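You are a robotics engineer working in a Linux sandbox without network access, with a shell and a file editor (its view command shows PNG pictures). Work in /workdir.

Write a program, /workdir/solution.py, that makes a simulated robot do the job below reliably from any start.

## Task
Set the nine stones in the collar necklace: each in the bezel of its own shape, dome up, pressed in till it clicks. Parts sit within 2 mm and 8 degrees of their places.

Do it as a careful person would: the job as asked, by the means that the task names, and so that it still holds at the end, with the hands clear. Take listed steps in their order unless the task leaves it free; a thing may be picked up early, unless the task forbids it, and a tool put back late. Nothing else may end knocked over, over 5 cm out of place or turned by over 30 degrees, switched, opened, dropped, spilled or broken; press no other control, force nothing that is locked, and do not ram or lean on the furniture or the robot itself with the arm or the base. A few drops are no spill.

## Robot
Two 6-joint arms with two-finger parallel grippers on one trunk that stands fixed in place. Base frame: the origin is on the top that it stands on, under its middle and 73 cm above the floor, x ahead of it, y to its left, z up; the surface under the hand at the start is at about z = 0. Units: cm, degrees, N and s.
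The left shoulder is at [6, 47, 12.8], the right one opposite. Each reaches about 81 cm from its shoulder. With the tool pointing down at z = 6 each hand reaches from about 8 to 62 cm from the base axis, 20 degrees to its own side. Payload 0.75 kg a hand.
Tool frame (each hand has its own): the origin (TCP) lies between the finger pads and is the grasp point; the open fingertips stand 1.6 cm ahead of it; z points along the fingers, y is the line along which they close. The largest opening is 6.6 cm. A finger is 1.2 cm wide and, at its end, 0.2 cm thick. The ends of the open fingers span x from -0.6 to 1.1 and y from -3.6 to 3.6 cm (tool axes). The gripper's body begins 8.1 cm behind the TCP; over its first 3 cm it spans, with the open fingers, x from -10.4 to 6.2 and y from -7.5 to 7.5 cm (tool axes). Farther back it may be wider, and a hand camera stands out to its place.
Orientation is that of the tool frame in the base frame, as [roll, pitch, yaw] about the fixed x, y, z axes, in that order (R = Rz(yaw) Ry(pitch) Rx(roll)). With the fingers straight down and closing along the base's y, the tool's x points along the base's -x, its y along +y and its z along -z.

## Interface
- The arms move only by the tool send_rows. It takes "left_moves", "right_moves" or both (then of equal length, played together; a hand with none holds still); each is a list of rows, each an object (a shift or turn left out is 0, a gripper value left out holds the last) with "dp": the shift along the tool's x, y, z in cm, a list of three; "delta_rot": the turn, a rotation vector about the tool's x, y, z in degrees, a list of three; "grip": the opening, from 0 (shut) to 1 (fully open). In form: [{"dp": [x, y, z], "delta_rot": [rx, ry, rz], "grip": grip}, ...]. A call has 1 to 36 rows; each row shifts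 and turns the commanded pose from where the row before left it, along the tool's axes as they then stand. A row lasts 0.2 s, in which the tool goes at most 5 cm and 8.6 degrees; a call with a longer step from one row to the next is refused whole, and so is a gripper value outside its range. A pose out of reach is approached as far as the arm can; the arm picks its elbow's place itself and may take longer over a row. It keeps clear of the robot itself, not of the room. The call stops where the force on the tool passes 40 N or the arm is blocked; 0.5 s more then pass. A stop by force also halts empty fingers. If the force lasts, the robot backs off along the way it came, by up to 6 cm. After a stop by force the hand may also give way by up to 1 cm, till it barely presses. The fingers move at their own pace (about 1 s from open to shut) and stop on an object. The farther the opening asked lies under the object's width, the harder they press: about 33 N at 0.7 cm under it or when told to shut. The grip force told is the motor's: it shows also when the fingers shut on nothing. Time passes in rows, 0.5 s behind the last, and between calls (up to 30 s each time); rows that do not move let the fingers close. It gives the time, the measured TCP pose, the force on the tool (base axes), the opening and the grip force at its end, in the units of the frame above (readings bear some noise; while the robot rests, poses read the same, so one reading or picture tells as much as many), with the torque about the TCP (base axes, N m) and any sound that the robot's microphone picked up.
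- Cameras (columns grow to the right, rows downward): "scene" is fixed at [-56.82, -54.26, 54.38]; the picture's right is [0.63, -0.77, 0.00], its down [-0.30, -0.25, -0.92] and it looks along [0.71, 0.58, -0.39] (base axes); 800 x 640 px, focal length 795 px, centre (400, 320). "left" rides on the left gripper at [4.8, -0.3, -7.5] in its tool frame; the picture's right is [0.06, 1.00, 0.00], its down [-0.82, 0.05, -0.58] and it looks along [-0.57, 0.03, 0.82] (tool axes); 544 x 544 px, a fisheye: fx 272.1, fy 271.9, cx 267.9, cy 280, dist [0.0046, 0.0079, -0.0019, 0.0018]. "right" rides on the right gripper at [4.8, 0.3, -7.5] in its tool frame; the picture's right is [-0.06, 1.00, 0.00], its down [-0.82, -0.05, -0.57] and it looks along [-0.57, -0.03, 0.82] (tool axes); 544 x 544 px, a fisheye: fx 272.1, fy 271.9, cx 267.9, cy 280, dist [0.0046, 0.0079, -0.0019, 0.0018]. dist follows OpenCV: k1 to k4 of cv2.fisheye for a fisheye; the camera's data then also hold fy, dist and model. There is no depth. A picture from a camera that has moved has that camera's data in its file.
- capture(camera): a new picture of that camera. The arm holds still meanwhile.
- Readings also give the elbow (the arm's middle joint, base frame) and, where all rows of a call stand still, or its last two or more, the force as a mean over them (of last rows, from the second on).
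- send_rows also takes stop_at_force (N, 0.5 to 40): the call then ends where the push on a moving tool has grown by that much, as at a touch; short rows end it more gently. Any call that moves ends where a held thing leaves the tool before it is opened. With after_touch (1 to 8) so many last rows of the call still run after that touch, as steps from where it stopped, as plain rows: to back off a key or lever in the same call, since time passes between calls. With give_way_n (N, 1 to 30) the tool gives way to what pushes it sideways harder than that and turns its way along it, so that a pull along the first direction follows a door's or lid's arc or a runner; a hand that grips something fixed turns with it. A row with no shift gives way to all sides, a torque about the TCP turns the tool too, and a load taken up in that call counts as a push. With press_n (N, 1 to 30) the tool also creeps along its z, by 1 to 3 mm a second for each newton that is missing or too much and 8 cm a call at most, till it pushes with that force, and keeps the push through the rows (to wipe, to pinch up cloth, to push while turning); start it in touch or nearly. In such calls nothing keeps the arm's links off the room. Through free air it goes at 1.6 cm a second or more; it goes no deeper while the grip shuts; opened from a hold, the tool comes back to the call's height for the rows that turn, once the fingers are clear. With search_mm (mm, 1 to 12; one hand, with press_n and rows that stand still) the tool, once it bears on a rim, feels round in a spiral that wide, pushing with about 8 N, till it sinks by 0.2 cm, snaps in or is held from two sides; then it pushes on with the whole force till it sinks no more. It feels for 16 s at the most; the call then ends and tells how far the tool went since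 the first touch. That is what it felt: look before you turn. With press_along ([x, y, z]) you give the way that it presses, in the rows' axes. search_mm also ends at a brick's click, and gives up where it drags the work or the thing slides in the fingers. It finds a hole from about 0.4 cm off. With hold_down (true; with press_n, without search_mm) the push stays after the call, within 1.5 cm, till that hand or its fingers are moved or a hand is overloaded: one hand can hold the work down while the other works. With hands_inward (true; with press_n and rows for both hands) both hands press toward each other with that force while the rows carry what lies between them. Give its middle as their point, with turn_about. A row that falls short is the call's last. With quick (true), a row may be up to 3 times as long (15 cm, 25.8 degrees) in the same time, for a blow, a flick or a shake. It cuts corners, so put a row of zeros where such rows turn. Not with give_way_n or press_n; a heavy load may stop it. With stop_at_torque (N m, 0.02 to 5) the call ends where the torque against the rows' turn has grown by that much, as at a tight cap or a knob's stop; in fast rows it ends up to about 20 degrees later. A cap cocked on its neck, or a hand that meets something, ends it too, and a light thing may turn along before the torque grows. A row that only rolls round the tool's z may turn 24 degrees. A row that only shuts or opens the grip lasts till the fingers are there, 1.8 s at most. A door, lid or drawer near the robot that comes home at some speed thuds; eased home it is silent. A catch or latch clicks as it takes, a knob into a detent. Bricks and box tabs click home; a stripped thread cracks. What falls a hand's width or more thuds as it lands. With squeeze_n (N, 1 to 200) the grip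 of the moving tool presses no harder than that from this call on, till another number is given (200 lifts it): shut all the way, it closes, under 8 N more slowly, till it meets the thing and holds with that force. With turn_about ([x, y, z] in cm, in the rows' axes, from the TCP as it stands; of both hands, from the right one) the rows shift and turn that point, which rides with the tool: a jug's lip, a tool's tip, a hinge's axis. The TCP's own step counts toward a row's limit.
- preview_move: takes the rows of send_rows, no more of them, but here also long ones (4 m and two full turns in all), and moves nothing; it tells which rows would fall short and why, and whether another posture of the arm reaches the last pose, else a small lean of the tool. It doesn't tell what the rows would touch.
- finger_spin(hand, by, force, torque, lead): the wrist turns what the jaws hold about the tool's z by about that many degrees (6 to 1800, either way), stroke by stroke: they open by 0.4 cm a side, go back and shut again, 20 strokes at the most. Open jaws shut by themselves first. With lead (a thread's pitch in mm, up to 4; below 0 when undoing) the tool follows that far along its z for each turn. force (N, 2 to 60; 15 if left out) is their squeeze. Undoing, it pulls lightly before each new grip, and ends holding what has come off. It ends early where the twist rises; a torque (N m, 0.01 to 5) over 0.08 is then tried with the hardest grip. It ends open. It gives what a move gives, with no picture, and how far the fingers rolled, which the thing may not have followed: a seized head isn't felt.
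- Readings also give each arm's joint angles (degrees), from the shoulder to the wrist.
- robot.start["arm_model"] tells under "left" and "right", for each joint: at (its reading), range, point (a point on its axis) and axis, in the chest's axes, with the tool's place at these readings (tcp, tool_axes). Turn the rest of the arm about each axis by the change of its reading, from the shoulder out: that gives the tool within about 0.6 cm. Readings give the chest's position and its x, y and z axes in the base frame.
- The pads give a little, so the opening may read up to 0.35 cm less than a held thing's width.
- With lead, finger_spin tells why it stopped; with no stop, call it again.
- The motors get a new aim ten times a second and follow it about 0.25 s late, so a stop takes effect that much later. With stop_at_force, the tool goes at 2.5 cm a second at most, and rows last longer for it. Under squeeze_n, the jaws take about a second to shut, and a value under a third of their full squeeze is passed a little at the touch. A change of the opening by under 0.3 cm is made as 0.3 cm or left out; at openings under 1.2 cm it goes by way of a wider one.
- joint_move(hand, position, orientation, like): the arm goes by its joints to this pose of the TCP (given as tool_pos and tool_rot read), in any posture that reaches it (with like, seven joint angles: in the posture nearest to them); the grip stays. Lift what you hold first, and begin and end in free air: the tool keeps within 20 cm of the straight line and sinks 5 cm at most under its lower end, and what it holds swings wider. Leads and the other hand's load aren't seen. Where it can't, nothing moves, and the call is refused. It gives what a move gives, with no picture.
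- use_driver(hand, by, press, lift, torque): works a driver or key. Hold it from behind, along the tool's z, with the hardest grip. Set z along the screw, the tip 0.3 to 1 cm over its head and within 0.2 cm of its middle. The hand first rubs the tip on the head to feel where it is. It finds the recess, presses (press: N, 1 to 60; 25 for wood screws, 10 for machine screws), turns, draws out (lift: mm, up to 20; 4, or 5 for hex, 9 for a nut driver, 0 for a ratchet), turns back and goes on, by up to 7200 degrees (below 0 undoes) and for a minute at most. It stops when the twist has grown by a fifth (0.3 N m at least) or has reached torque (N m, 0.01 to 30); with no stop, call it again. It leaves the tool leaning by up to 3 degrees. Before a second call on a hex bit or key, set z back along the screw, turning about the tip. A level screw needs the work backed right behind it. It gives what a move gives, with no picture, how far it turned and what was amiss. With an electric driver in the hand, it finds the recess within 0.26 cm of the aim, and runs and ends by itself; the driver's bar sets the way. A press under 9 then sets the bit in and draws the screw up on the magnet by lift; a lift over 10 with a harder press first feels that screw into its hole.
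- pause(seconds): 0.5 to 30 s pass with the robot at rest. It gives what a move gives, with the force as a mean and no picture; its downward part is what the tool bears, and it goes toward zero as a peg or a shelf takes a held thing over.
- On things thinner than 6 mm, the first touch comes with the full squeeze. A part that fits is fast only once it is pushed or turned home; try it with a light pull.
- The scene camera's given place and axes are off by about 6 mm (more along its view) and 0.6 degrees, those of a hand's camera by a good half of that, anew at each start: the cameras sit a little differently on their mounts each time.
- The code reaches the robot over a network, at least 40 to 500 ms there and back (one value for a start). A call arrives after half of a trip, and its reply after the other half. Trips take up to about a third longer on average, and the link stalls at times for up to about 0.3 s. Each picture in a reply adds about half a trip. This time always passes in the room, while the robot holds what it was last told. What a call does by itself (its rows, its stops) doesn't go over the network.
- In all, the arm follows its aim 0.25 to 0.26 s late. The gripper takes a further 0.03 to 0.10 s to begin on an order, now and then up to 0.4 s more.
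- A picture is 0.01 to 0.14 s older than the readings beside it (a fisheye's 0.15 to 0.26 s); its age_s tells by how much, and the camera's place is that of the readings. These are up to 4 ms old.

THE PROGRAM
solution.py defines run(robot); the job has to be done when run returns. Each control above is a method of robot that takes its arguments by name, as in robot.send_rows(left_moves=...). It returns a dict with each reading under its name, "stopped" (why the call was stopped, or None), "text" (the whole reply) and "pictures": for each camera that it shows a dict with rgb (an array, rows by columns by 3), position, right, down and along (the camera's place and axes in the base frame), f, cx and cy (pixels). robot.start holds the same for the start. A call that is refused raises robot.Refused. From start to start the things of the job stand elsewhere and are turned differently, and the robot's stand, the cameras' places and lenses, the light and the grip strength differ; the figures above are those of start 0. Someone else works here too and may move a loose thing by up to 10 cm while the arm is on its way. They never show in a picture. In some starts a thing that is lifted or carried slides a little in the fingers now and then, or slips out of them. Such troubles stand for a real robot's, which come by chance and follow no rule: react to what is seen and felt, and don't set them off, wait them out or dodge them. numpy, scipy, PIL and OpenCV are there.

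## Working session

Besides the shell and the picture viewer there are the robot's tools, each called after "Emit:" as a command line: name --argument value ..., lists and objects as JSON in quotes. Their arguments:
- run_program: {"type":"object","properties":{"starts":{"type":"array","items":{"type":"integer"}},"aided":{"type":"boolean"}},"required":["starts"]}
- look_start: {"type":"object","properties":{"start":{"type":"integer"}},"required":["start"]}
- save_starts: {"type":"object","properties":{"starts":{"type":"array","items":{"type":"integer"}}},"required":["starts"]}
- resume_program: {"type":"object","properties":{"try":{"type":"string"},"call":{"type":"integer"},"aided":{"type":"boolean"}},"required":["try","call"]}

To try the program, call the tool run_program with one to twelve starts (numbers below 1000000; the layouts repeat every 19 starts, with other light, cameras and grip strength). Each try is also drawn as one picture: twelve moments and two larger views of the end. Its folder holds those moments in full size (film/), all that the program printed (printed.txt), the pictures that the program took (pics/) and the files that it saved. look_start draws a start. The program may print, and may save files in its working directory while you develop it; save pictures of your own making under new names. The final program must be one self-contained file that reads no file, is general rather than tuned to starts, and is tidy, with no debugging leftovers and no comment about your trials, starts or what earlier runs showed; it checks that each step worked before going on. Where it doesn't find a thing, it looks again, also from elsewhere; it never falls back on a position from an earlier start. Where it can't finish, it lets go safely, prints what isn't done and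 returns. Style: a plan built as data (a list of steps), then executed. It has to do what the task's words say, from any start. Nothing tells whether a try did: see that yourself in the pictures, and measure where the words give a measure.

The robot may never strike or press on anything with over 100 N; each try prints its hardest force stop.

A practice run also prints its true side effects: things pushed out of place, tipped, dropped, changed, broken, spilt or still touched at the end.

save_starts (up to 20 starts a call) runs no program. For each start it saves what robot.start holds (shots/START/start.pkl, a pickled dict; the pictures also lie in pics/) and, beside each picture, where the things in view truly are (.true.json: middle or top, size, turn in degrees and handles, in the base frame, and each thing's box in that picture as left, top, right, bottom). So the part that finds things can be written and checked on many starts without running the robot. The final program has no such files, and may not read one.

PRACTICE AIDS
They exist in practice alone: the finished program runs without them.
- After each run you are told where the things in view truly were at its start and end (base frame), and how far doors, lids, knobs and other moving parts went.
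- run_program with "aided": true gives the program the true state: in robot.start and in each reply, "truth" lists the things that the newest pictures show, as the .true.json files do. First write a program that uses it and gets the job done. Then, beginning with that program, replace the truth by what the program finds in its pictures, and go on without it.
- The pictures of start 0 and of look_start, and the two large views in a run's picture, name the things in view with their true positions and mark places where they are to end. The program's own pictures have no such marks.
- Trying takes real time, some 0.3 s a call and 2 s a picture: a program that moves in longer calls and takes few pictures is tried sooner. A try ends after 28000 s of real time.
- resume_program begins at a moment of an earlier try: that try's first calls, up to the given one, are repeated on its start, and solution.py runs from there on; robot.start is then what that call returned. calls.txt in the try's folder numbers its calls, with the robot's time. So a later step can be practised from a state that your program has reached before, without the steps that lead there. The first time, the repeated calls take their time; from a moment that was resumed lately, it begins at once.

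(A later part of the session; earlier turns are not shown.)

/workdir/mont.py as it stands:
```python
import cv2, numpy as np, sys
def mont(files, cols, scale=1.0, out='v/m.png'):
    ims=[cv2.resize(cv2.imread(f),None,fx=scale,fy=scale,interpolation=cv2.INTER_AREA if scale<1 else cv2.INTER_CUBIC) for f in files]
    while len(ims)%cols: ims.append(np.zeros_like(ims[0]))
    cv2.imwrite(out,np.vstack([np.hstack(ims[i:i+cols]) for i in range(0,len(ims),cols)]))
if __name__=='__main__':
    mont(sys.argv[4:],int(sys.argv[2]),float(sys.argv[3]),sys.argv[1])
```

View /workdir/v/sc1.png

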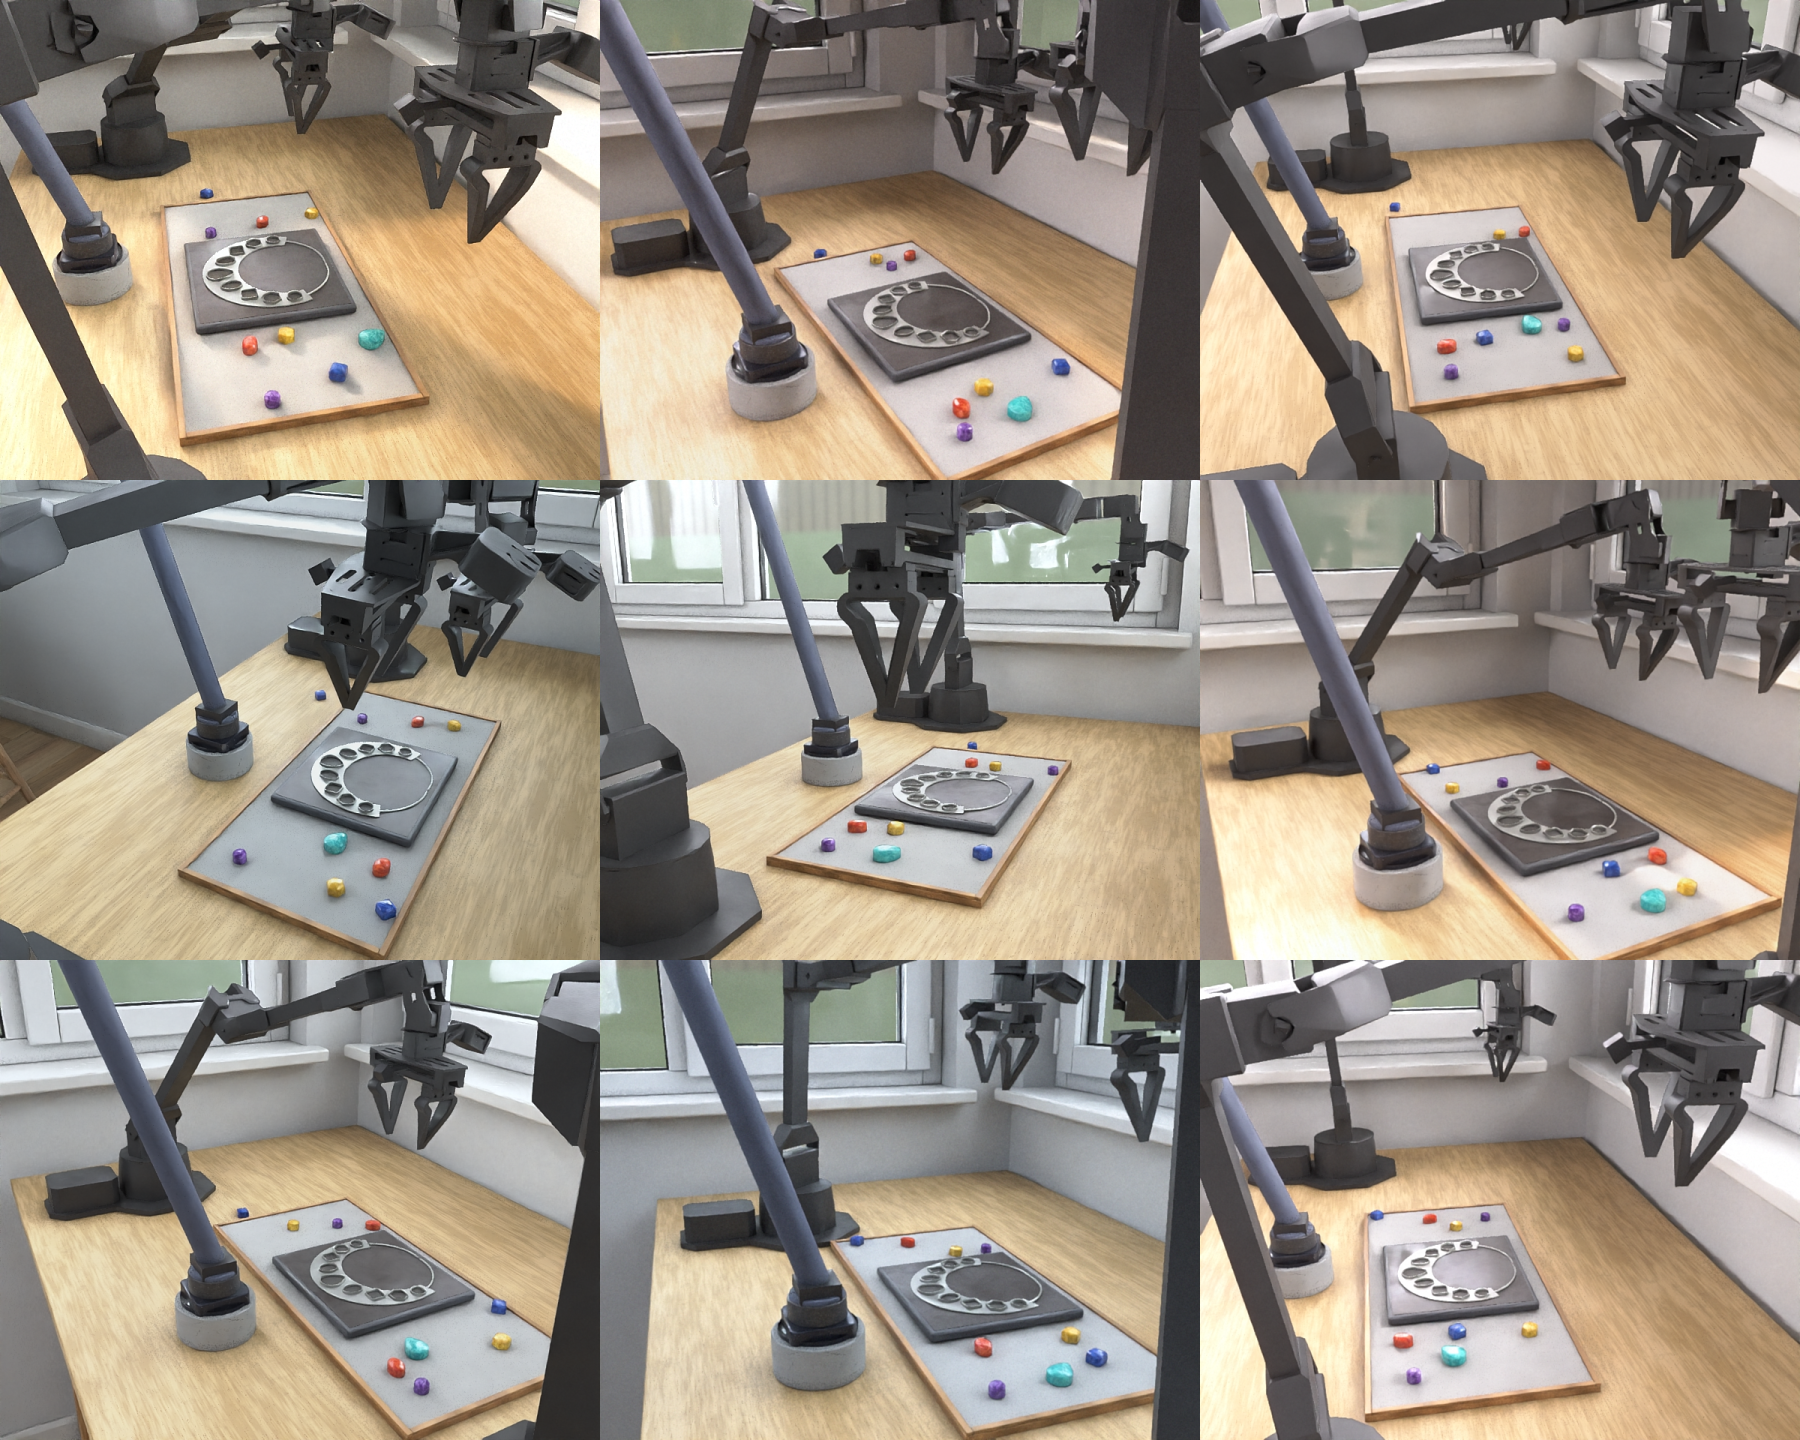

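View /workdir/v/l1.png

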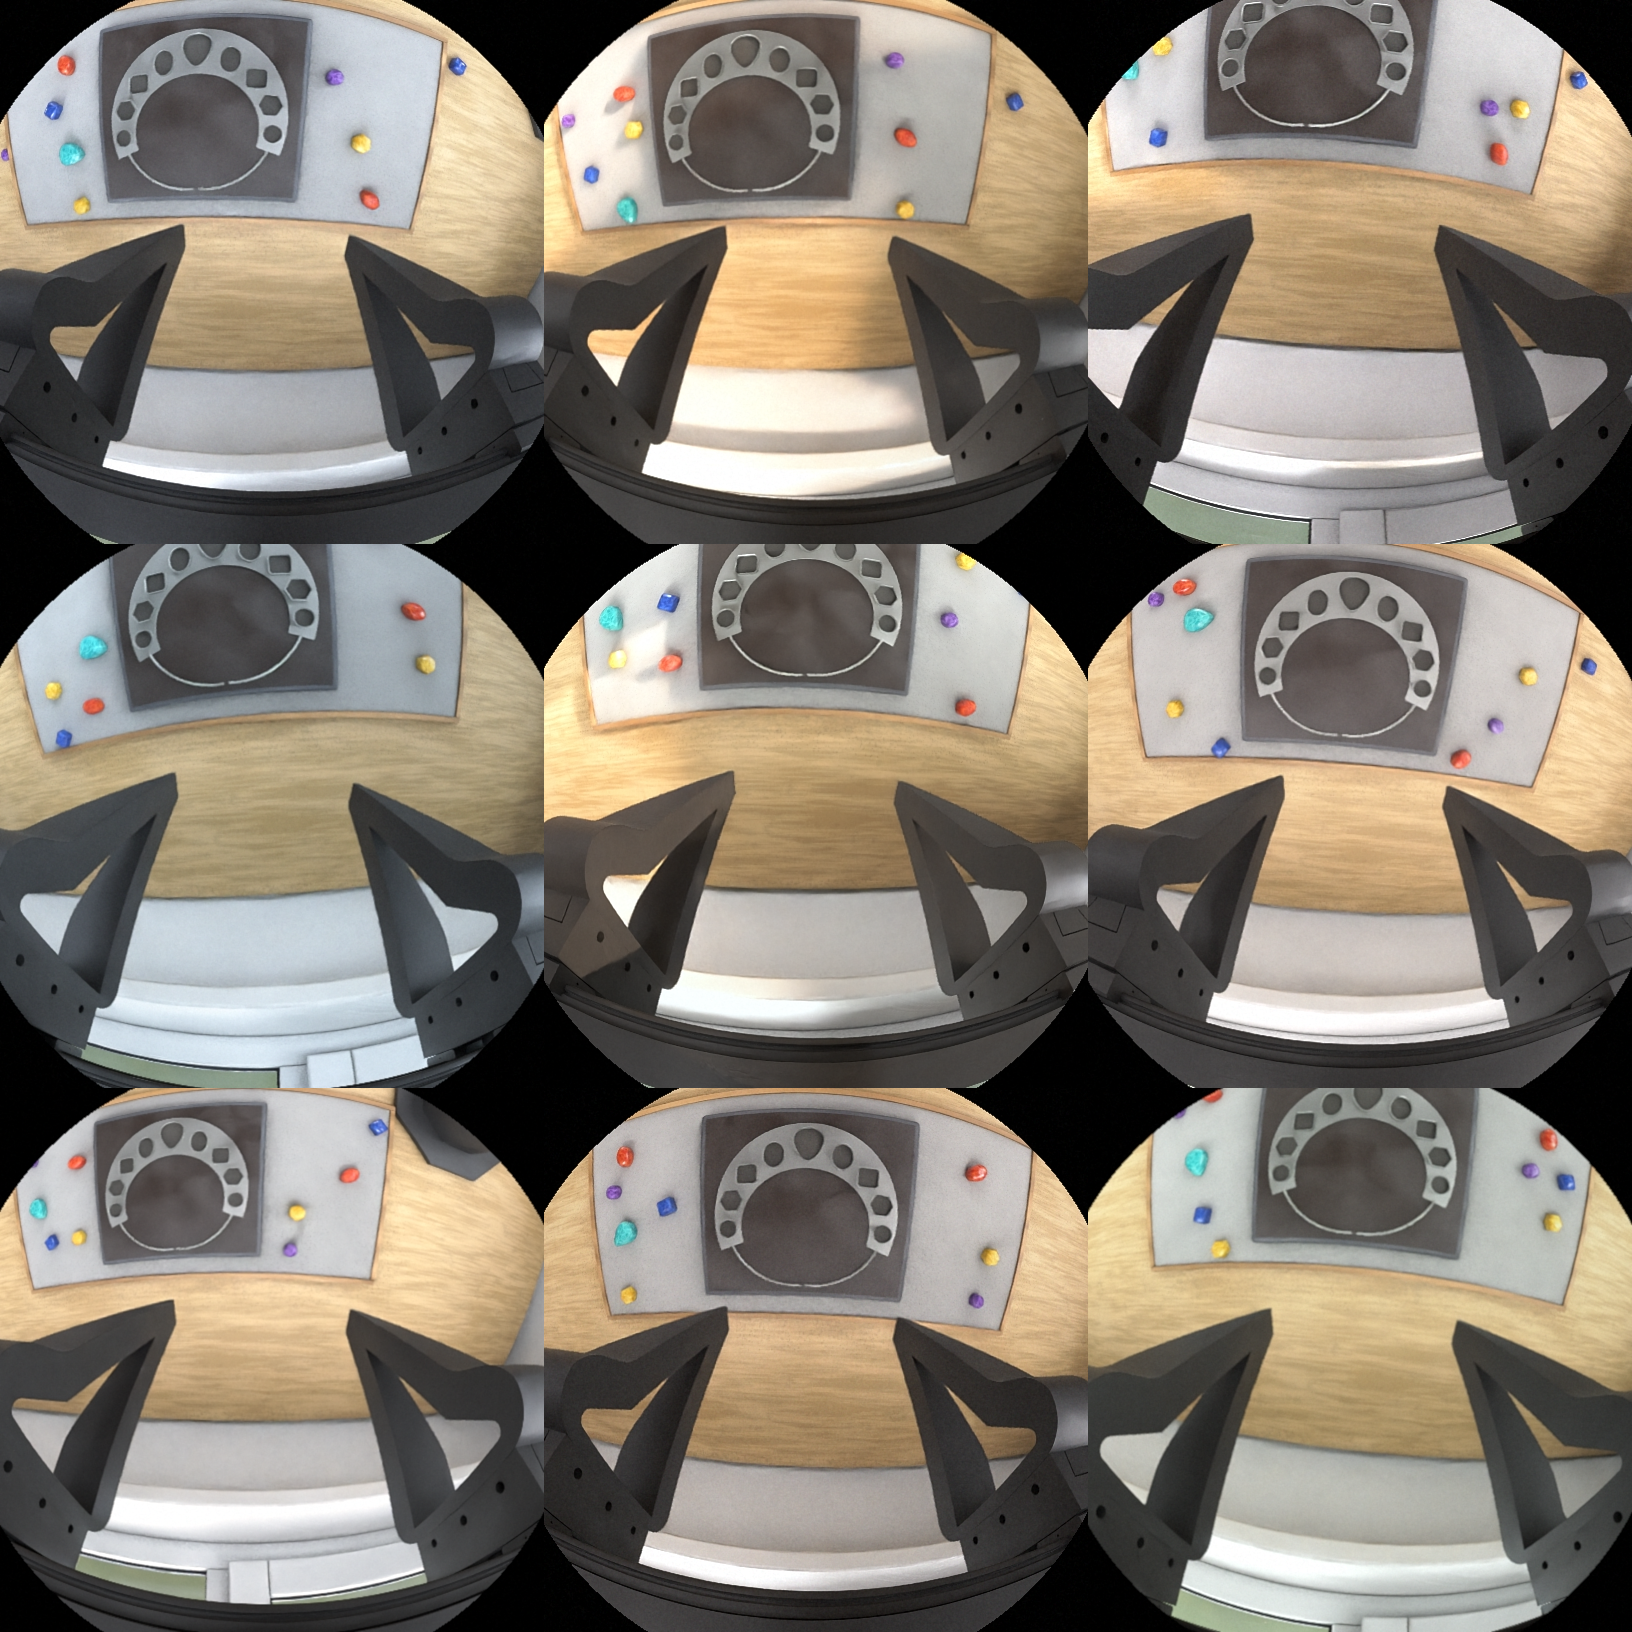

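View /workdir/v/z.png

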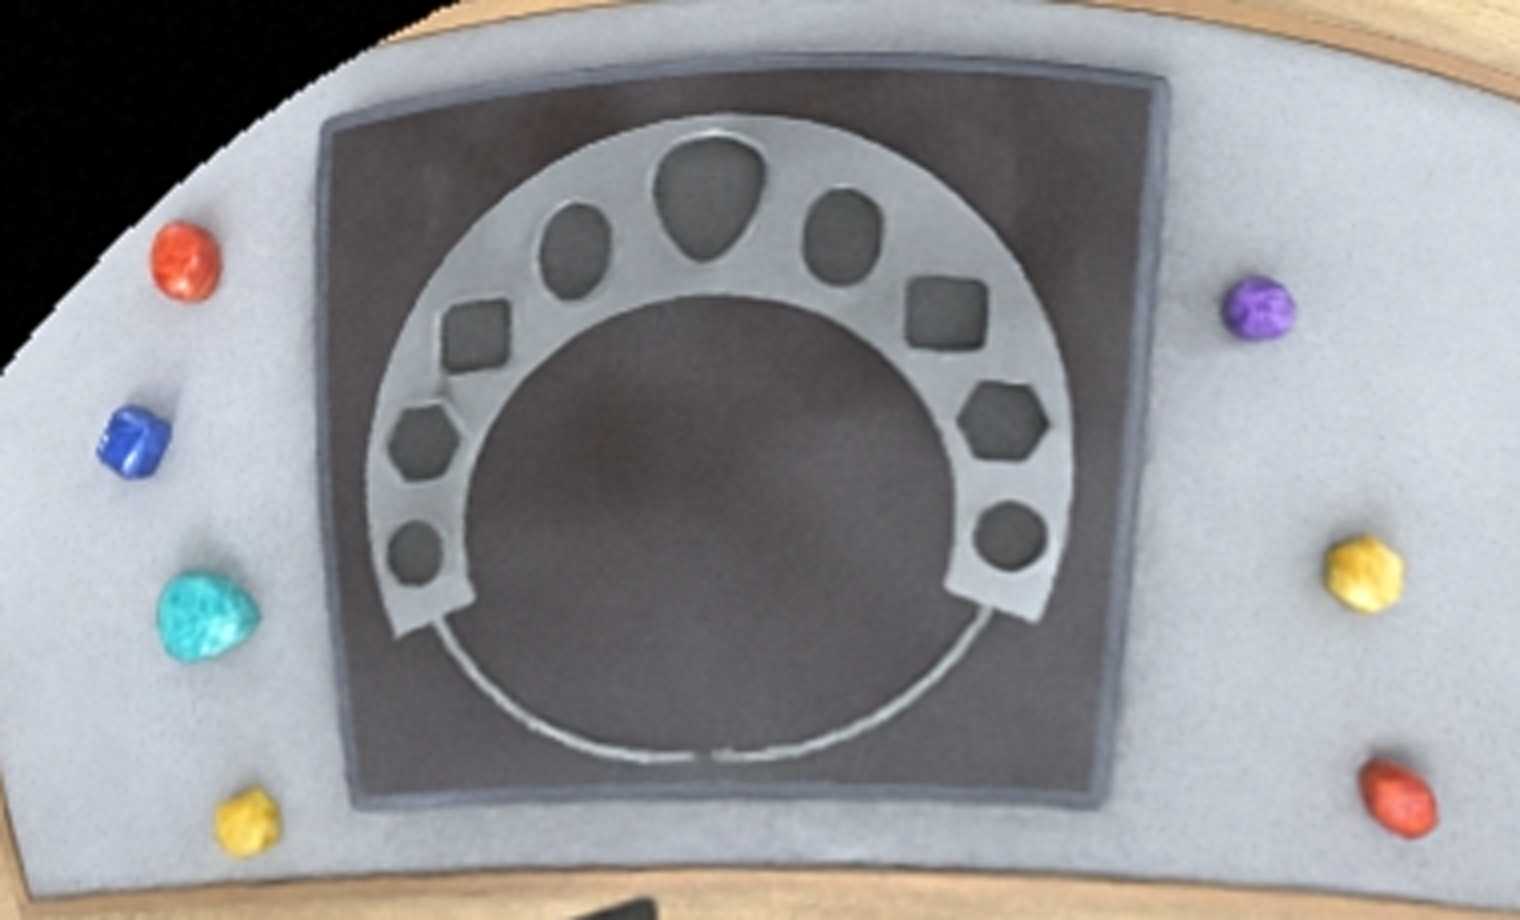

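Emit:
look_start --start 4

```text
clock: 0.0
left_tool_pos: [34.37, 7.71, 22.06]
left_tool_rot: [179.0, -0.8, 179.6]
left_wrist_force: [0.1, -0.3, 1.0]
left_ft_torque: [0.0, 0.0, 0.03]
left_width: 6.6
left_gripper_force: 0.1
left_joint angles: [54.1, 28.2, 0.0, 51.0, 0.1, 102.0, 53.6]
left_elbow: [17.39, 31.3, 36.41]
right_tool_pos: [30.71, -17.54, 28.6]
right_tool_rot: [-179.2, -0.7, -179.6]
right_wrist_force: [0.7, -0.3, -0.2]
right_ft_torque: [-0.03, -0.04, -0.03]
right_width: 6.6
right_gripper_force: 0.0
right_joint angles: [50.0, 7.0, 0.0, 70.0, 0.0, 104.0, 49.6]
right_elbow: [12.21, -39.7, 41.9]
chest position: [-0.01, -0.01, 12.8]
chest axes: [[1.0, 0.0004, 0.0], [-0.0004, 1.0, 0.0], [0.0, 0.0, 1.0]]
pictures: runs/002_start4/pics/000_scene.png, runs/002_start4/pics/000_right.png, runs/002_start4/pics/000_left.png
```

```bash
cd /workdir; python3 - <<'E'
import pickle, numpy as np
from scipy.spatial.transform import Rotation as Ro
np.set_printoptions(precision=3,suppress=True,linewidth=200)
for i in range(19):
    s=pickle.load(open(f'shots/{i}/start.pkl','rb'))
    for h in ['left','right']:
        p=s['pictures'][h]
        R=Ro.from_euler('xyz',s[h+'_tool_rot'],degrees=True).as_matrix()
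        print(i,h,R.T@(p['position']-s[h+'_tool_pos']),R.T@p['along'],R.T@p['right'],p['f'],p['fy'],p['cx'],p['cy'],p['dist'], s[h+'_width'])
E
```

```text
0 left [ 4.829 -0.237 -7.478] [-0.575  0.034  0.818] [ 0.057  0.998 -0.001] 272.1 271.9 267.9 280.0 [ 0.005  0.008 -0.002  0.002] 6.6
0 right [ 4.832  0.257 -7.527] [-0.573 -0.035  0.819] [-0.061  0.998 -0.001] 272.1 271.9 267.9 280.0 [ 0.005  0.008 -0.002  0.002] 6.6
1 left [ 4.785 -0.326 -7.479] [-0.574  0.035  0.818] [ 0.06   0.998 -0.   ] 272.1 271.9 267.9 280.0 [ 0.005  0.008 -0.002  0.002] 6.6
1 right [ 4.751  0.306 -7.521] [-0.575 -0.035  0.818] [-0.06   0.998 -0.   ] 272.1 271.9 267.9 280.0 [ 0.005  0.008 -0.002  0.002] 6.6
2 left [ 4.805 -0.33  -7.463] [-0.574  0.034  0.818] [0.059 0.998 0.   ] 272.1 271.9 267.9 280.0 [ 0.005  0.008 -0.002  0.002] 6.6
2 right [ 4.778  0.272 -7.505] [-0.574 -0.035  0.819] [-0.06   0.998  0.   ] 272.1 271.9 267.9 280.0 [ 0.005  0.008 -0.002  0.002] 6.6
3 left [ 4.824 -0.267 -7.469] [-0.574  0.035  0.818] [ 0.06   0.998 -0.001] 272.1 271.9 267.9 280.0 [ 0.005  0.008 -0.002  0.002] 6.6
3 right [ 4.819  0.259 -7.486] [-0.575 -0.033  0.817] [-0.059  0.998 -0.001] 272.1 271.9 267.9 280.0 [ 0.005  0.008 -0.002  0.002] 6.6
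4 left [ 4.841 -0.313 -7.45 ] [-0.574  0.033  0.818] [0.059 0.998 0.001] 272.1 271.9 267.9 280.0 [ 0.005  0.008 -0.002  0.002] 6.6
4 right [ 4.74   0.248 -7.497] [-0.574 -0.035  0.818] [-0.06   0.998  0.001] 272.1 271.9 267.9 280.0 [ 0.005  0.008 -0.002  0.002] 6.6
5 left [ 4.815 -0.259 -7.469] [-0.574  0.033  0.818] [0.058 0.998 0.001] 272.1 271.9 267.9 280.0 [ 0.005  0.008 -0.002  0.002] 6.59
5 right [ 4.791  0.278 -7.498] [-0.574 -0.035  0.818] [-0.061  0.998 -0.   ] 272.1 271.9 267.9 280.0 [ 0.005  0.008 -0.002  0.002] 6.59
6 left [ 4.808 -0.352 -7.479] [-0.573  0.035  0.819] [ 0.059  0.998 -0.001] 272.1 271.9 267.9 280.0 [ 0.005  0.008 -0.002  0.002] 6.6
6 right [ 4.753  0.288 -7.509] [-0.574 -0.035  0.818] [-0.061  0.998 -0.   ] 272.1 271.9 267.9 280.0 [ 0.005  0.008 -0.002  0.002] 6.6
7 left [ 4.785 -0.285 -7.478] [-0.573  0.034  0.819] [ 0.059  0.998 -0.   ] 272.1 271.9 267.9 280.0 [ 0.005  0.008 -0.002  0.002] 6.6
7 right [ 4.834  0.278 -7.497] [-0.573 -0.035  0.819] [-0.061  0.998  0.001] 272.1 271.9 267.9 280.0 [ 0.005  0.008 -0.002  0.002] 6.6
8 left [ 4.74  -0.269 -7.478] [-0.574  0.034  0.818] [ 0.059  0.998 -0.   ] 272.1 271.9 267.9 280.0 [ 0.005  0.008 -0.002  0.002] 6.59
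8 right [ 4.832  0.323 -7.509] [-0.574 -0.034  0.818] [-0.061  0.998 -0.002] 272.1 271.9 267.9 280.0 [ 0.005  0.008 -0.002  0.002] 6.59
9 left [ 5.058 -0.33  -7.303] [-0.574  0.034  0.818] [0.059 0.998 0.   ] 272.1 271.9 267.9 280.0 [ 0.005  0.008 -0.002  0.002] 6.6
9 right [ 4.755  0.242 -7.541] [-0.575 -0.034  0.818] [-0.059  0.998  0.   ] 272.1 271.9 267.9 280.0 [ 0.005  0.008 -0.002  0.002] 6.6
10 left [ 4.828 -0.317 -7.47 ] [-0.575  0.037  0.817] [ 0.061  0.998 -0.002] 272.1 271.9 267.9 280.0 [ 0.005  0.008 -0.002  0.002] 6.6
10 right [ 4.797  0.239 -7.467] [-0.574 -0.032  0.818] [-0.059  0.998 -0.002] 272.1 271.9 267.9 280.0 [ 0.005  0.008 -0.002  0.002] 6.6
11 left [ 4.742 -0.249 -7.471] [-0.573  0.036  0.819] [ 0.061  0.998 -0.001] 272.1 271.9 267.9 280.0 [ 0.005  0.008 -0.002  0.002] 6.6
11 right [ 4.847  0.279 -7.485] [-0.573 -0.033  0.819] [-0.059  0.998 -0.001] 272.1 271.9 267.9 280.0 [ 0.005  0.008 -0.002  0.002] 6.6
12 left [ 4.818 -0.325 -7.45 ] [-0.574  0.036  0.818] [ 0.06   0.998 -0.002] 272.1 271.9 267.9 280.0 [ 0.005  0.008 -0.002  0.002] 6.6
12 right [ 4.731  0.235 -7.499] [-0.573 -0.033  0.819] [-0.06   0.998 -0.003] 272.1 271.9 267.9 280.0 [ 0.005  0.008 -0.002  0.002] 6.6
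13 left [ 4.755 -0.293 -7.441] [-0.573  0.033  0.819] [0.06  0.998 0.002] 272.1 271.9 267.9 280.0 [ 0.005  0.008 -0.002  0.002] 6.61
13 right [ 4.775  0.36  -7.5  ] [-0.573 -0.036  0.819] [-0.06   0.998  0.002] 272.1 271.9 267.9 280.0 [ 0.005  0.008 -0.002  0.002] 6.61
14 left [ 4.858 -0.269 -7.46 ] [-0.573  0.036  0.818] [ 0.062  0.998 -0.   ] 272.1 271.9 267.9 280.0 [ 0.005  0.008 -0.002  0.002] 6.6
14 right [ 4.808  0.249 -7.528] [-0.574 -0.033  0.818] [-0.058  0.998 -0.001] 272.1 271.9 267.9 280.0 [ 0.005  0.008 -0.002  0.002] 6.6
15 left [ 4.787 -0.245 -7.472] [-0.574  0.035  0.818] [ 0.059  0.998 -0.002] 272.1 271.9 267.9 280.0 [ 0.005  0.008 -0.002  0.002] 6.6
15 right [ 4.841  0.323 -7.51 ] [-0.574 -0.035  0.818] [-0.061  0.998 -0.001] 272.1 271.9 267.9 280.0 [ 0.005  0.008 -0.002  0.002] 6.6
16 left [ 4.763 -0.26  -7.501] [-0.574  0.035  0.818] [0.061 0.998 0.001] 272.1 271.9 267.9 280.0 [ 0.005  0.008 -0.002  0.002] 6.59
16 right [ 4.83   0.343 -7.532] [-0.575 -0.033  0.818] [-0.059  0.998 -0.001] 272.1 271.9 267.9 280.0 [ 0.005  0.008 -0.002  0.002] 6.59
17 left [ 4.833 -0.275 -7.467] [-0.576  0.033  0.817] [0.059 0.998 0.001] 272.1 271.9 267.9 280.0 [ 0.005  0.008 -0.002  0.002] 6.59
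17 right [ 4.802  0.23  -7.519] [-0.575 -0.035  0.818] [-0.06   0.998  0.001] 272.1 271.9 267.9 280.0 [ 0.005  0.008 -0.002  0.002] 6.59
18 left [ 4.841 -0.323 -7.46 ] [-0.572  0.035  0.819] [ 0.059  0.998 -0.001] 272.1 271.9 267.9 280.0 [ 0.005  0.008 -0.002  0.002] 6.6
18 right [ 4.758  0.226 -7.51 ] [-0.572 -0.034  0.819] [-0.06   0.998 -0.001] 272.1 271.9 267.9 280.0 [ 0.005  0.008 -0.002  0.002] 6.6
```

View /workdir/runs/002_start4/pics/000_scene.png

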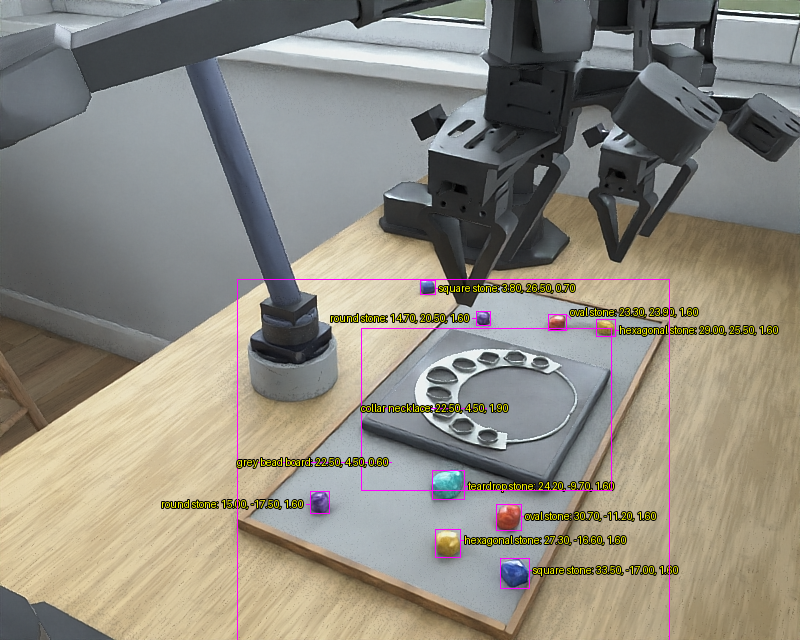

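```bash
cd /workdir; mkdir -p dev; cat > dev/explib.py <<'E'
import numpy as np, cv2, pickle, time
from scipy.spatial.transform import Rotation as Ro
np.set_printoptions(precision=2,suppress=True,linewidth=200)
DOWN=np.array([[-1.,0,0],[0,1,0],[0,0,-1]])
def Rz(a): return Ro.from_euler('z',a,degrees=True).as_matrix()
class X:
    def __init__(s,robot):
        s.r=robot; s.last=robot.start; s.log=[]; s.n=0
        s.cmd={h:s.pose(h) for h in ('left','right')}
    def pose(s,h):
        return np.array(s.last[h+'_tool_pos'],float),Ro.from_euler('xyz',s.last[h+'_tool_rot'],degrees=True).as_matrix()
    def call(s,name,tag='',**k):
        t=time.time()
        o=getattr(s.r,name)(**k)
        s.n+=1
        if 'left_tool_pos' in o: s.last=o
        s.log.append(dict(name=name,tag=tag,args=k,out=o,cmd={h:(s.cmd[h][0].copy(),s.cmd[h][1].copy()) for h in s.cmd}))
        return o
    def show(s,h,tag=''):
        o=s.last
        p,R=s.pose(h)
        print(s.n,tag,'t',o['clock'],'pos',p,'err',p-s.cmd[h][0],'rerr',Ro.from_matrix(R@s.cmd[h][1].T).as_rotvec(degrees=True),'F',o[h+'_wrist_force'],'w',o[h+'_width'],o[h+'_gripper_force'],'stop',o['stopped'],list(o.get('pictures',{})))
    def rows(s,h,p,R=None,grip=None,step=3.,rstep=8.,hold=0):
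        p0,R0=s.cmd[h]; p=np.array(p,float)
        if R is None: R=R0
        rv=Ro.from_matrix(R0.T@R).as_rotvec(degrees=True)
        n=int(max(1,np.ceil(np.linalg.norm(p-p0)/step),np.ceil(np.linalg.norm(rv)/rstep)))
        rows=[];Rc=R0
        for i in range(n):
            r=dict(dp=[float(v) for v in Rc.T@(p-p0)/n],delta_rot=[float(v) for v in rv/n])
            if grip is not None: r['grip']=grip
            rows.append(r); Rc=Rc@Ro.from_rotvec(rv/n,degrees=True).as_matrix()
        rows+=[dict(dp=[0,0,0])]*hold
        s.cmd[h]=(p,R)
        return rows
    def go(s,h,p,R=None,grip=None,step=3.,rstep=8.,hold=0,tag='',**k):
        o=s.call('send_rows',tag=tag,**{h+'_moves':s.rows(h,p,R,grip,step,rstep,hold)},**k)
        s.show(h,tag); return o
    def cap(s,c,tag=''):
        return s.call('capture',tag=tag,camera=c)
    def save(s):
        pickle.dump(dict(start=s.r.start,log=s.log),open('log.pkl','wb'))
E
cat > dev/e1.py <<'E'
def run(robot):
    x=X(robot)
    try:
        print(robot.start.keys()); print([m for m in dir(robot) if not m.startswith('_')])
        h='left'
        p,R=x.pose(h)
        o=x.go(h,p,R,tag='zero'); print(o['text']); print(o.keys())
        x.go(h,p,R,tag='zero')
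        x.go(h,p+[0,0,2],R,tag='up2')
        x.go(h,p+[0,0,2],R,tag='zero')
        x.go(h,p,R,tag='down2')
        for i in range(4):
            x.go(h,p+[0.1*(i+1),0,0],R,tag='x+.1')
        for i in range(4):
            x.go(h,p+[0.4-0.1*(i+1),0,0],R,tag='x-.1')
        x.go(h,[22,-5.5,14],DOWN,tag='a',hold=2); o=x.cap(h); print(o['text']); print(o.keys())
        x.go(h,[20,-5.5,9],DOWN,tag='a',hold=2); x.cap(h); x.cap('scene')
        x.go(h,[15,-5.5,7],DOWN,tag='a',hold=2,grip=0.3); x.cap(h)
        x.go(h,[22,2,7],DOWN,tag='a',hold=2,grip=0); x.cap(h)
        x.go(h,[22,2,9],Rz(-90)@DOWN,tag='a',hold=2,grip=1); x.cap(h)
        x.go(h,[25.2,11.7,6],Rz(-45)@DOWN,tag='a',hold=2,grip=1); x.cap(h)
        x.go(h,[31.5,13.9,6],Rz(-45)@DOWN,tag='a',hold=2,grip=1); x.cap(h); x.cap('scene')
        x.go(h,[31.5,23.9,16],Rz(-45)@DOWN,tag='a',hold=2,grip=1)
    finally:
        x.save()
E
cat dev/explib.py dev/e1.py > solution.py
```

```text
(no output)
```

Emit:
run_program --starts '[0]' --aided true

```text
start 0: the program ran to its end; ended at 32 s after 30 calls; force stops 0; side effects: none; picture: runs/003_start0/film.png
truly, at the start (base frame, cm): teardrop stone middle [26.2, -20.9, 1.6], turned -12.0 degrees; oval stone middle [31.5, 13.9, 1.6], turned 145.0 degrees; oval stone middle [15.5, -21.0, 1.6], turned -70.0 degrees; square stone middle [20.5, -23.1, 1.6], turned 143.0 degrees; square stone middle [12.4, 23.7, 0.7], turned 160.0 degrees; hexagonal stone middle [25.2, 11.7, 1.6], turned -117.0 degrees; hexagonal stone middle [32.7, -20.6, 1.6], turned 161.0 degrees; round stone middle [18.5, 8.0, 1.6], turned 160.0 degrees; round stone middle [24.3, -33.3, 0.7], turned -64.0 degrees; collar necklace middle [22.5, -5.5, 1.9],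 turned -90.0 degrees; grey bead board middle [22.5, -5.5, 0.6], turned -90.0 degrees
truly, at the end (base frame, cm): teardrop stone middle [26.2, -20.9, 1.6], turned -12.0 degrees; oval stone middle [31.5, 13.9, 1.6], turned 145.0 degrees; oval stone middle [15.5, -21.0, 1.6], turned -70.0 degrees; square stone middle [20.5, -23.1, 1.6], turned 143.0 degrees; square stone middle [12.4, 23.7, 0.7], turned 160.0 degrees; hexagonal stone middle [25.2, 11.7, 1.6], turned -117.0 degrees; hexagonal stone middle [32.7, -20.6, 1.6], turned 161.0 degrees; round stone middle [18.5, 8.0, 1.6], turned 160.0 degrees; round stone middle [24.3, -33.3, 0.7], turned -64.0 degrees; collar necklace middle [22.5, -5.5, 1.9], turned -90.0 degrees; grey bead board middle [22.5, -5.5, 0.6], turned -90.0 degrees
one []
3 up2 t 2.8 pos [28.7  -0.1  22.89] err [-0.06  0.06 -1.05] rerr [-0.5  -0.2  -0.09] F [-0.7, 2.6, 1.2] w 6.6 0.1 stop None []
4 zero t 3.7 pos [28.7  -0.1  22.88] err [-0.06  0.06 -1.06] rerr [-0.5  -0.2  -0.09] F [-1.4, 2.4, 1.6] w 6.6 0.0 stop None []
5 down2 t 4.6 pos [28.81 -0.33 19.82] err [ 0.05 -0.17 -2.12] rerr [ 0.5   0.3  -0.11] F [5.9, -13.1, 3.9] w 6.6 0.0 stop None []
6 x+.1 t 5.6 pos [28.78 -0.29 19.67] err [-0.08 -0.13 -2.27] rerr [ 0.6   0.3  -0.11] F [1.7, -6.2, 0.8] w 6.6 0.0 stop None []
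7 x+.1 t 6.5 pos [28.79 -0.29 19.68] err [-0.17 -0.13 -2.26] rerr [ 0.6   0.3  -0.11] F [5.0, -9.6, 2.3] w 6.6 0.1 stop None []
8 x+.1 t 7.4 pos [28.77 -0.22 19.75] err [-0.29 -0.06 -2.19] rerr [ 0.7   0.4  -0.01] F [-3.4, 3.7, -4.5] w 6.6 0.0 stop None []
9 x+.1 t 8.4 pos [28.79 -0.21 19.77] err [-0.37 -0.05 -2.17] rerr [ 0.7   0.4  -0.01] F [-2.7, 4.3, -4.1] w 6.6 0.0 stop None []
10 x-.1 t 9.3 pos [28.83 -0.22 19.8 ] err [-0.23 -0.06 -2.14] rerr [ 0.5   0.3  -0.01] F [0.4, -2.9, 0.2] w 6.6 0.0 stop None []
11 x-.1 t 10.2 pos [28.85 -0.25 19.76] err [-0.11 -0.09 -2.18] rerr [ 0.5   0.3  -0.01] F [6.2, -13.8, 4.2] w 6.6 0.1 stop None []
12 x-.1 t 11.1 pos [28.86 -0.25 19.75] err [-0.   -0.09 -2.19] rerr [ 0.5   0.3  -0.01] F [3.9, -8.5, 2.5] w 6.6 0.1 stop None []
13 x-.1 t 12.1 pos [28.86 -0.24 19.6 ] err [ 0.1  -0.08 -2.34] rerr [ 0.6   0.4  -0.01] F [6.0, -13.5, 4.2] w 6.6 0.0 stop None []
14 a t 14.0 pos [22.02 -5.44 13.28] err [ 0.02  0.06 -0.72] rerr [-0.8 -0.4 -0.5] F [0.5, -1.3, 3.0] w 6.6 0.0 stop None []
taken
dict_keys(['stopped', 'text', 'taken', 'truth', 'pictures'])
16 a t 15.9 pos [19.98 -5.4   6.83] err [-0.02  0.1  -2.17] rerr [ 0.4 -0.1 -0.4] F [3.4, -10.2, 1.0] w 6.6 0.1 stop None []
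19 a t 18.1 pos [15.02 -5.38  4.63] err [ 0.02  0.12 -2.37] rerr [ 0.8 -0.3 -0.4] F [1.8, -12.0, -0.6] w 1.94 0.0 stop None []
21 a t 20.4 pos [22.13  2.17  4.9 ] err [ 0.13  0.17 -2.1 ] rerr [ 0.5 -0.3  0.4] F [2.7, -8.9, -1.7] w 0.0 23.3 stop None []
23 a t 24.2 pos [21.98  2.35  6.67] err [-0.02  0.35 -2.33] rerr [0.9 0.1 0.6] F [0.6, -2.5, -1.7] w 6.6 0.0 stop None []
25 a t 27.0 pos [25.   11.69  4.3 ] err [-0.2  -0.01 -1.7 ] rerr [-0.07 -0.07 -0.8 ] F [3.5, -6.0, -0.8] w 6.6 0.1 stop None []
27 a t 29.1 pos [31.17 14.    4.67] err [-0.33  0.1  -1.33] rerr [-0.35 -0.07  0.2 ] F [-5.1, 5.0, 0.4] w 6.6 0.1 stop None []
30 a t 31.9 pos [31.45 23.85 14.33] err [-0.05 -0.05 -1.67] rerr [-0.35  0.07 -0.1 ] F [4.7, -5.2, 0.4] w 6.6 0.0 stop None []
```

```bash
cd /workdir; ls -R runs/003_start0 | head -60; cat runs/003_start0/printed.txt | head -40; cat runs/003_start0/calls.txt | head -20; python3 mont.py v/m.png 3 1 runs/003_start0/pics/0{1,2}*_left.png
```

```text
runs/003_start0:
calls.txt
film
film.png
log.pkl
pics
printed.txt
solution.py

runs/003_start0/film:
00_0s.png
01_6s.png
02_6s.png
03_11s.png
04_16s.png
05_16s.png
06_24s.png
07_24s.png
08_29s.png
09_30s.png
10_30s.png
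11_32s.png

runs/003_start0/pics:
000_left.json
000_left.png
000_right.json
000_right.png
000_scene.json
000_scene.png
017_left.json
017_left.png
019_left.json
019_left.png
020_scene.json
020_scene.png
022_left.json
022_left.png
024_left.json
024_left.png
027_left.json
027_left.png
029_left.json
029_left.png
031_left.json
031_left.png
033_scene.json
033_scene.png
dict_keys(['stopped', 'text', 'clock', 'left_tool_pos', 'left_tool_rot', 'left_wrist_force', 'left_ft_torque', 'left_width', 'left_gripper_force', 'left_joint angles', 'left_elbow', 'right_tool_pos', 'right_tool_rot', 'right_wrist_force', 'right_ft_torque', 'right_width', 'right_gripper_force', 'right_joint angles', 'right_elbow', 'chest position', 'chest axes', 'truth', 'pictures', 'arm_model'])
['Refused', 'start']
1 zero t 0.9 pos [28.77 -0.25 21.81] err [ 0.01 -0.09 -0.13] rerr [-0.  -0.  -0.1] F [3.2, -6.7, 3.5] w 6.6 0.0 stop None []
clock: 0.9
left_tool_pos: [28.77, -0.25, 21.81]
left_tool_rot: [178.8, -0.7, 179.5]
left_wrist_force: [3.2, -6.7, 3.5]
left_mean force: [2.7, -5.72, 2.72]
left_ft_torque: [0.09, -0.03, 0.02]
left_width: 6.6
left_gripper_force: 0.0
left_joint angles: [64.2, 45.0, 0.0, 21.4, 0.2, 115.0, 63.7]
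left_elbow: [17.1, 24.09, 29.8]
right_tool_pos: [34.72, -44.67, 31.49]
right_tool_rot: [-179.9, -1.0, -180.0]
right_wrist_force: [0.9, 1.2, 1.1]
right_mean force: [-0.01, 0.21, 0.55]
right_ft_torque: [-0.08, 0.05, -0.01]
right_width: 6.6
right_gripper_force: 0.1
right_joint angles: [4.6, -10.6, 0.0, 85.0, 0.0, 106.7, 4.6]
right_elbow: [6.32, -47.0, 43.4]
left joints allow a turn about the tool's z of: [230.0, -110.0]
chest position: [-0.01, -0.01, 12.81]
chest axes: [[1.0, 0.0, 0.0], [0.0, 1.0, 0.0], [0.0, 0.0, 1.0]]
dict_keys(['stopped', 'text', 'clock', 'left_tool_pos', 'left_tool_rot', 'left_wrist_force', 'left_mean force', 'left_ft_torque', 'left_width', 'left_gripper_force', 'left_joint angles', 'left_elbow', 'right_tool_pos', 'right_tool_rot', 'right_wrist_force', 'right_mean force', 'right_ft_torque', 'right_width', 'right_gripper_force', 'right_joint angles', 'right_elbow', "left joints allow a turn about the tool's z of", 'chest position', 'chest axes', 'truth', 'pictures'])
2 zero t 1.8 pos [28.76 -0.25 21.8 ] err [ 0.   -0.09 -0.14] rerr [-0.  -0.  -0.1] F [3.9, -5.6, 2.4] w 6.6 0.1 stop None []
3 up2 t 2.8 pos [28.7  -0.1  22.89] err [-0.06  0.06 -1.05] rerr [-0.5  -0.2  -0.09] F [-0.7, 2.6, 1.2] w 6.6 0.1 stop None []
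4 zero t 3.7 pos [28.7  -0.1  22.88] err [-0.06  0.06 -1.06] rerr [-0.5  -0.2  -0.09] F [-1.4, 2.4, 1.6] w 6.6 0.0 stop None []
5 down2 t 4.6 pos [28.81 -0.33 19.82] err [ 0.05 -0.17 -2.12] rerr [ 0.5   0.3  -0.11] F [5.9, -13.1, 3.9] w 6.6 0.0 stop None []
6 x+.1 t 5.6 pos [28.78 -0.29 19.67] err [-0.08 -0.13 -2.27] rerr [ 0.6   0.3  -0.11] F [1.7, -6.2, 0.8] w 6.6 0.0 stop None []
7 x+.1 t 6.5 pos [28.79 -0.29 19.68] err [-0.17 -0.13 -2.26] rerr [ 0.6   0.3  -0.11] F [5.0, -9.6, 2.3] w 6.6 0.1 stop None []
8 x+.1 t 7.4 pos [28.77 -0.22 19.75] err [-0.29 -0.06 -2.19] rerr [ 0.7   0.4  -0.01] F [-3.4, 3.7, -4.5] w 6.6 0.0 stop None []
9 x+.1 t 8.4 pos [28.79 -0.21 19.77] err [-0.37 -0.05 -2.17] rerr [ 0.7   0.4  -0.01] F [-2.7, 4.3, -4.1] w 6.6 0.0 stop None []
10 x-.1 t 9.3 pos [28.83 -0.22 19.8 ] err [-0.23 -0.06 -2.14] rerr [ 0.5   0.3  -0.01] F [0.4, -2.9, 0.2] w 6.6 0.0 stop None []
11 x-.1 t 10.2 pos [28.85 -0.25 19.76] err [-0.11 -0.09 -2.18] rerr [ 0.5   0.3  -0.01] F [6.2, -13.8, 4.2] w 6.6 0.1 stop None []
12 x-.1 t 11.1 pos [28.86 -0.25 19.75] err [-0.   -0.09 -2.19] rerr [ 0.5   0.3  -0.01] F [3.9, -8.5, 2.5] w 6.6 0.1 stop None []
13 x-.1 t 12.1 pos [28.86 -0.24 19.6 ] err [ 0.1  -0.08 -2.34] rerr [ 0.6   0.4  -0.01] F [6.0, -13.5, 4.2] w 6.6 0.0 stop None []
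14 a t 14.0 pos [22.02 -5.44 13.28] err [ 0.02  0.06 -0.72] rerr [-0.8 -0.4 -0.5] F [0.5, -1.3, 3.0] w 6.6 0.0 stop None []
taken
1 0.9 s send_rows
2 1.8 s send_rows
3 2.8 s send_rows
4 3.7 s send_rows
5 4.6 s send_rows
6 5.6 s send_rows
7 6.5 s send_rows
8 7.4 s send_rows
9 8.4 s send_rows
10 9.3 s send_rows
11 10.2 s send_rows
12 11.1 s send_rows
13 12.1 s send_rows
14 14.0 s send_rows
15 14.2 s capture
16 15.9 s send_rows
17 16.1 s capture
18 16.4 s capture
19 18.1 s send_rows
20 18.3 s capture
```

View /workdir/runs/003_start0/film.png

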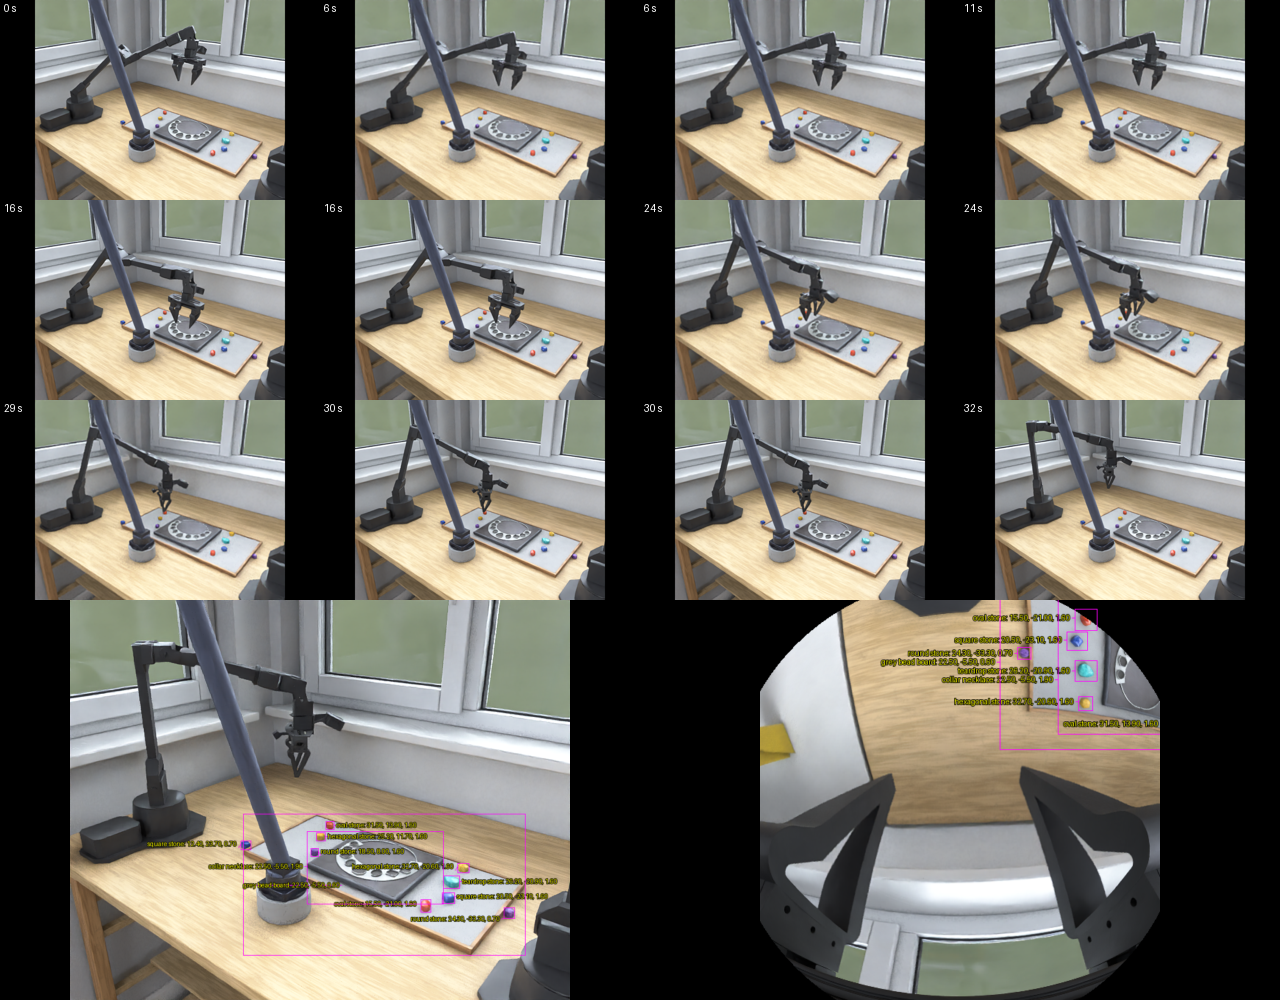

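```bash
cd /workdir; python3 mont.py v/m.png 3 1.15 runs/003_start0/pics/0{17,19,22,24,27,29}*_left.png
```

```text
(no output)
```

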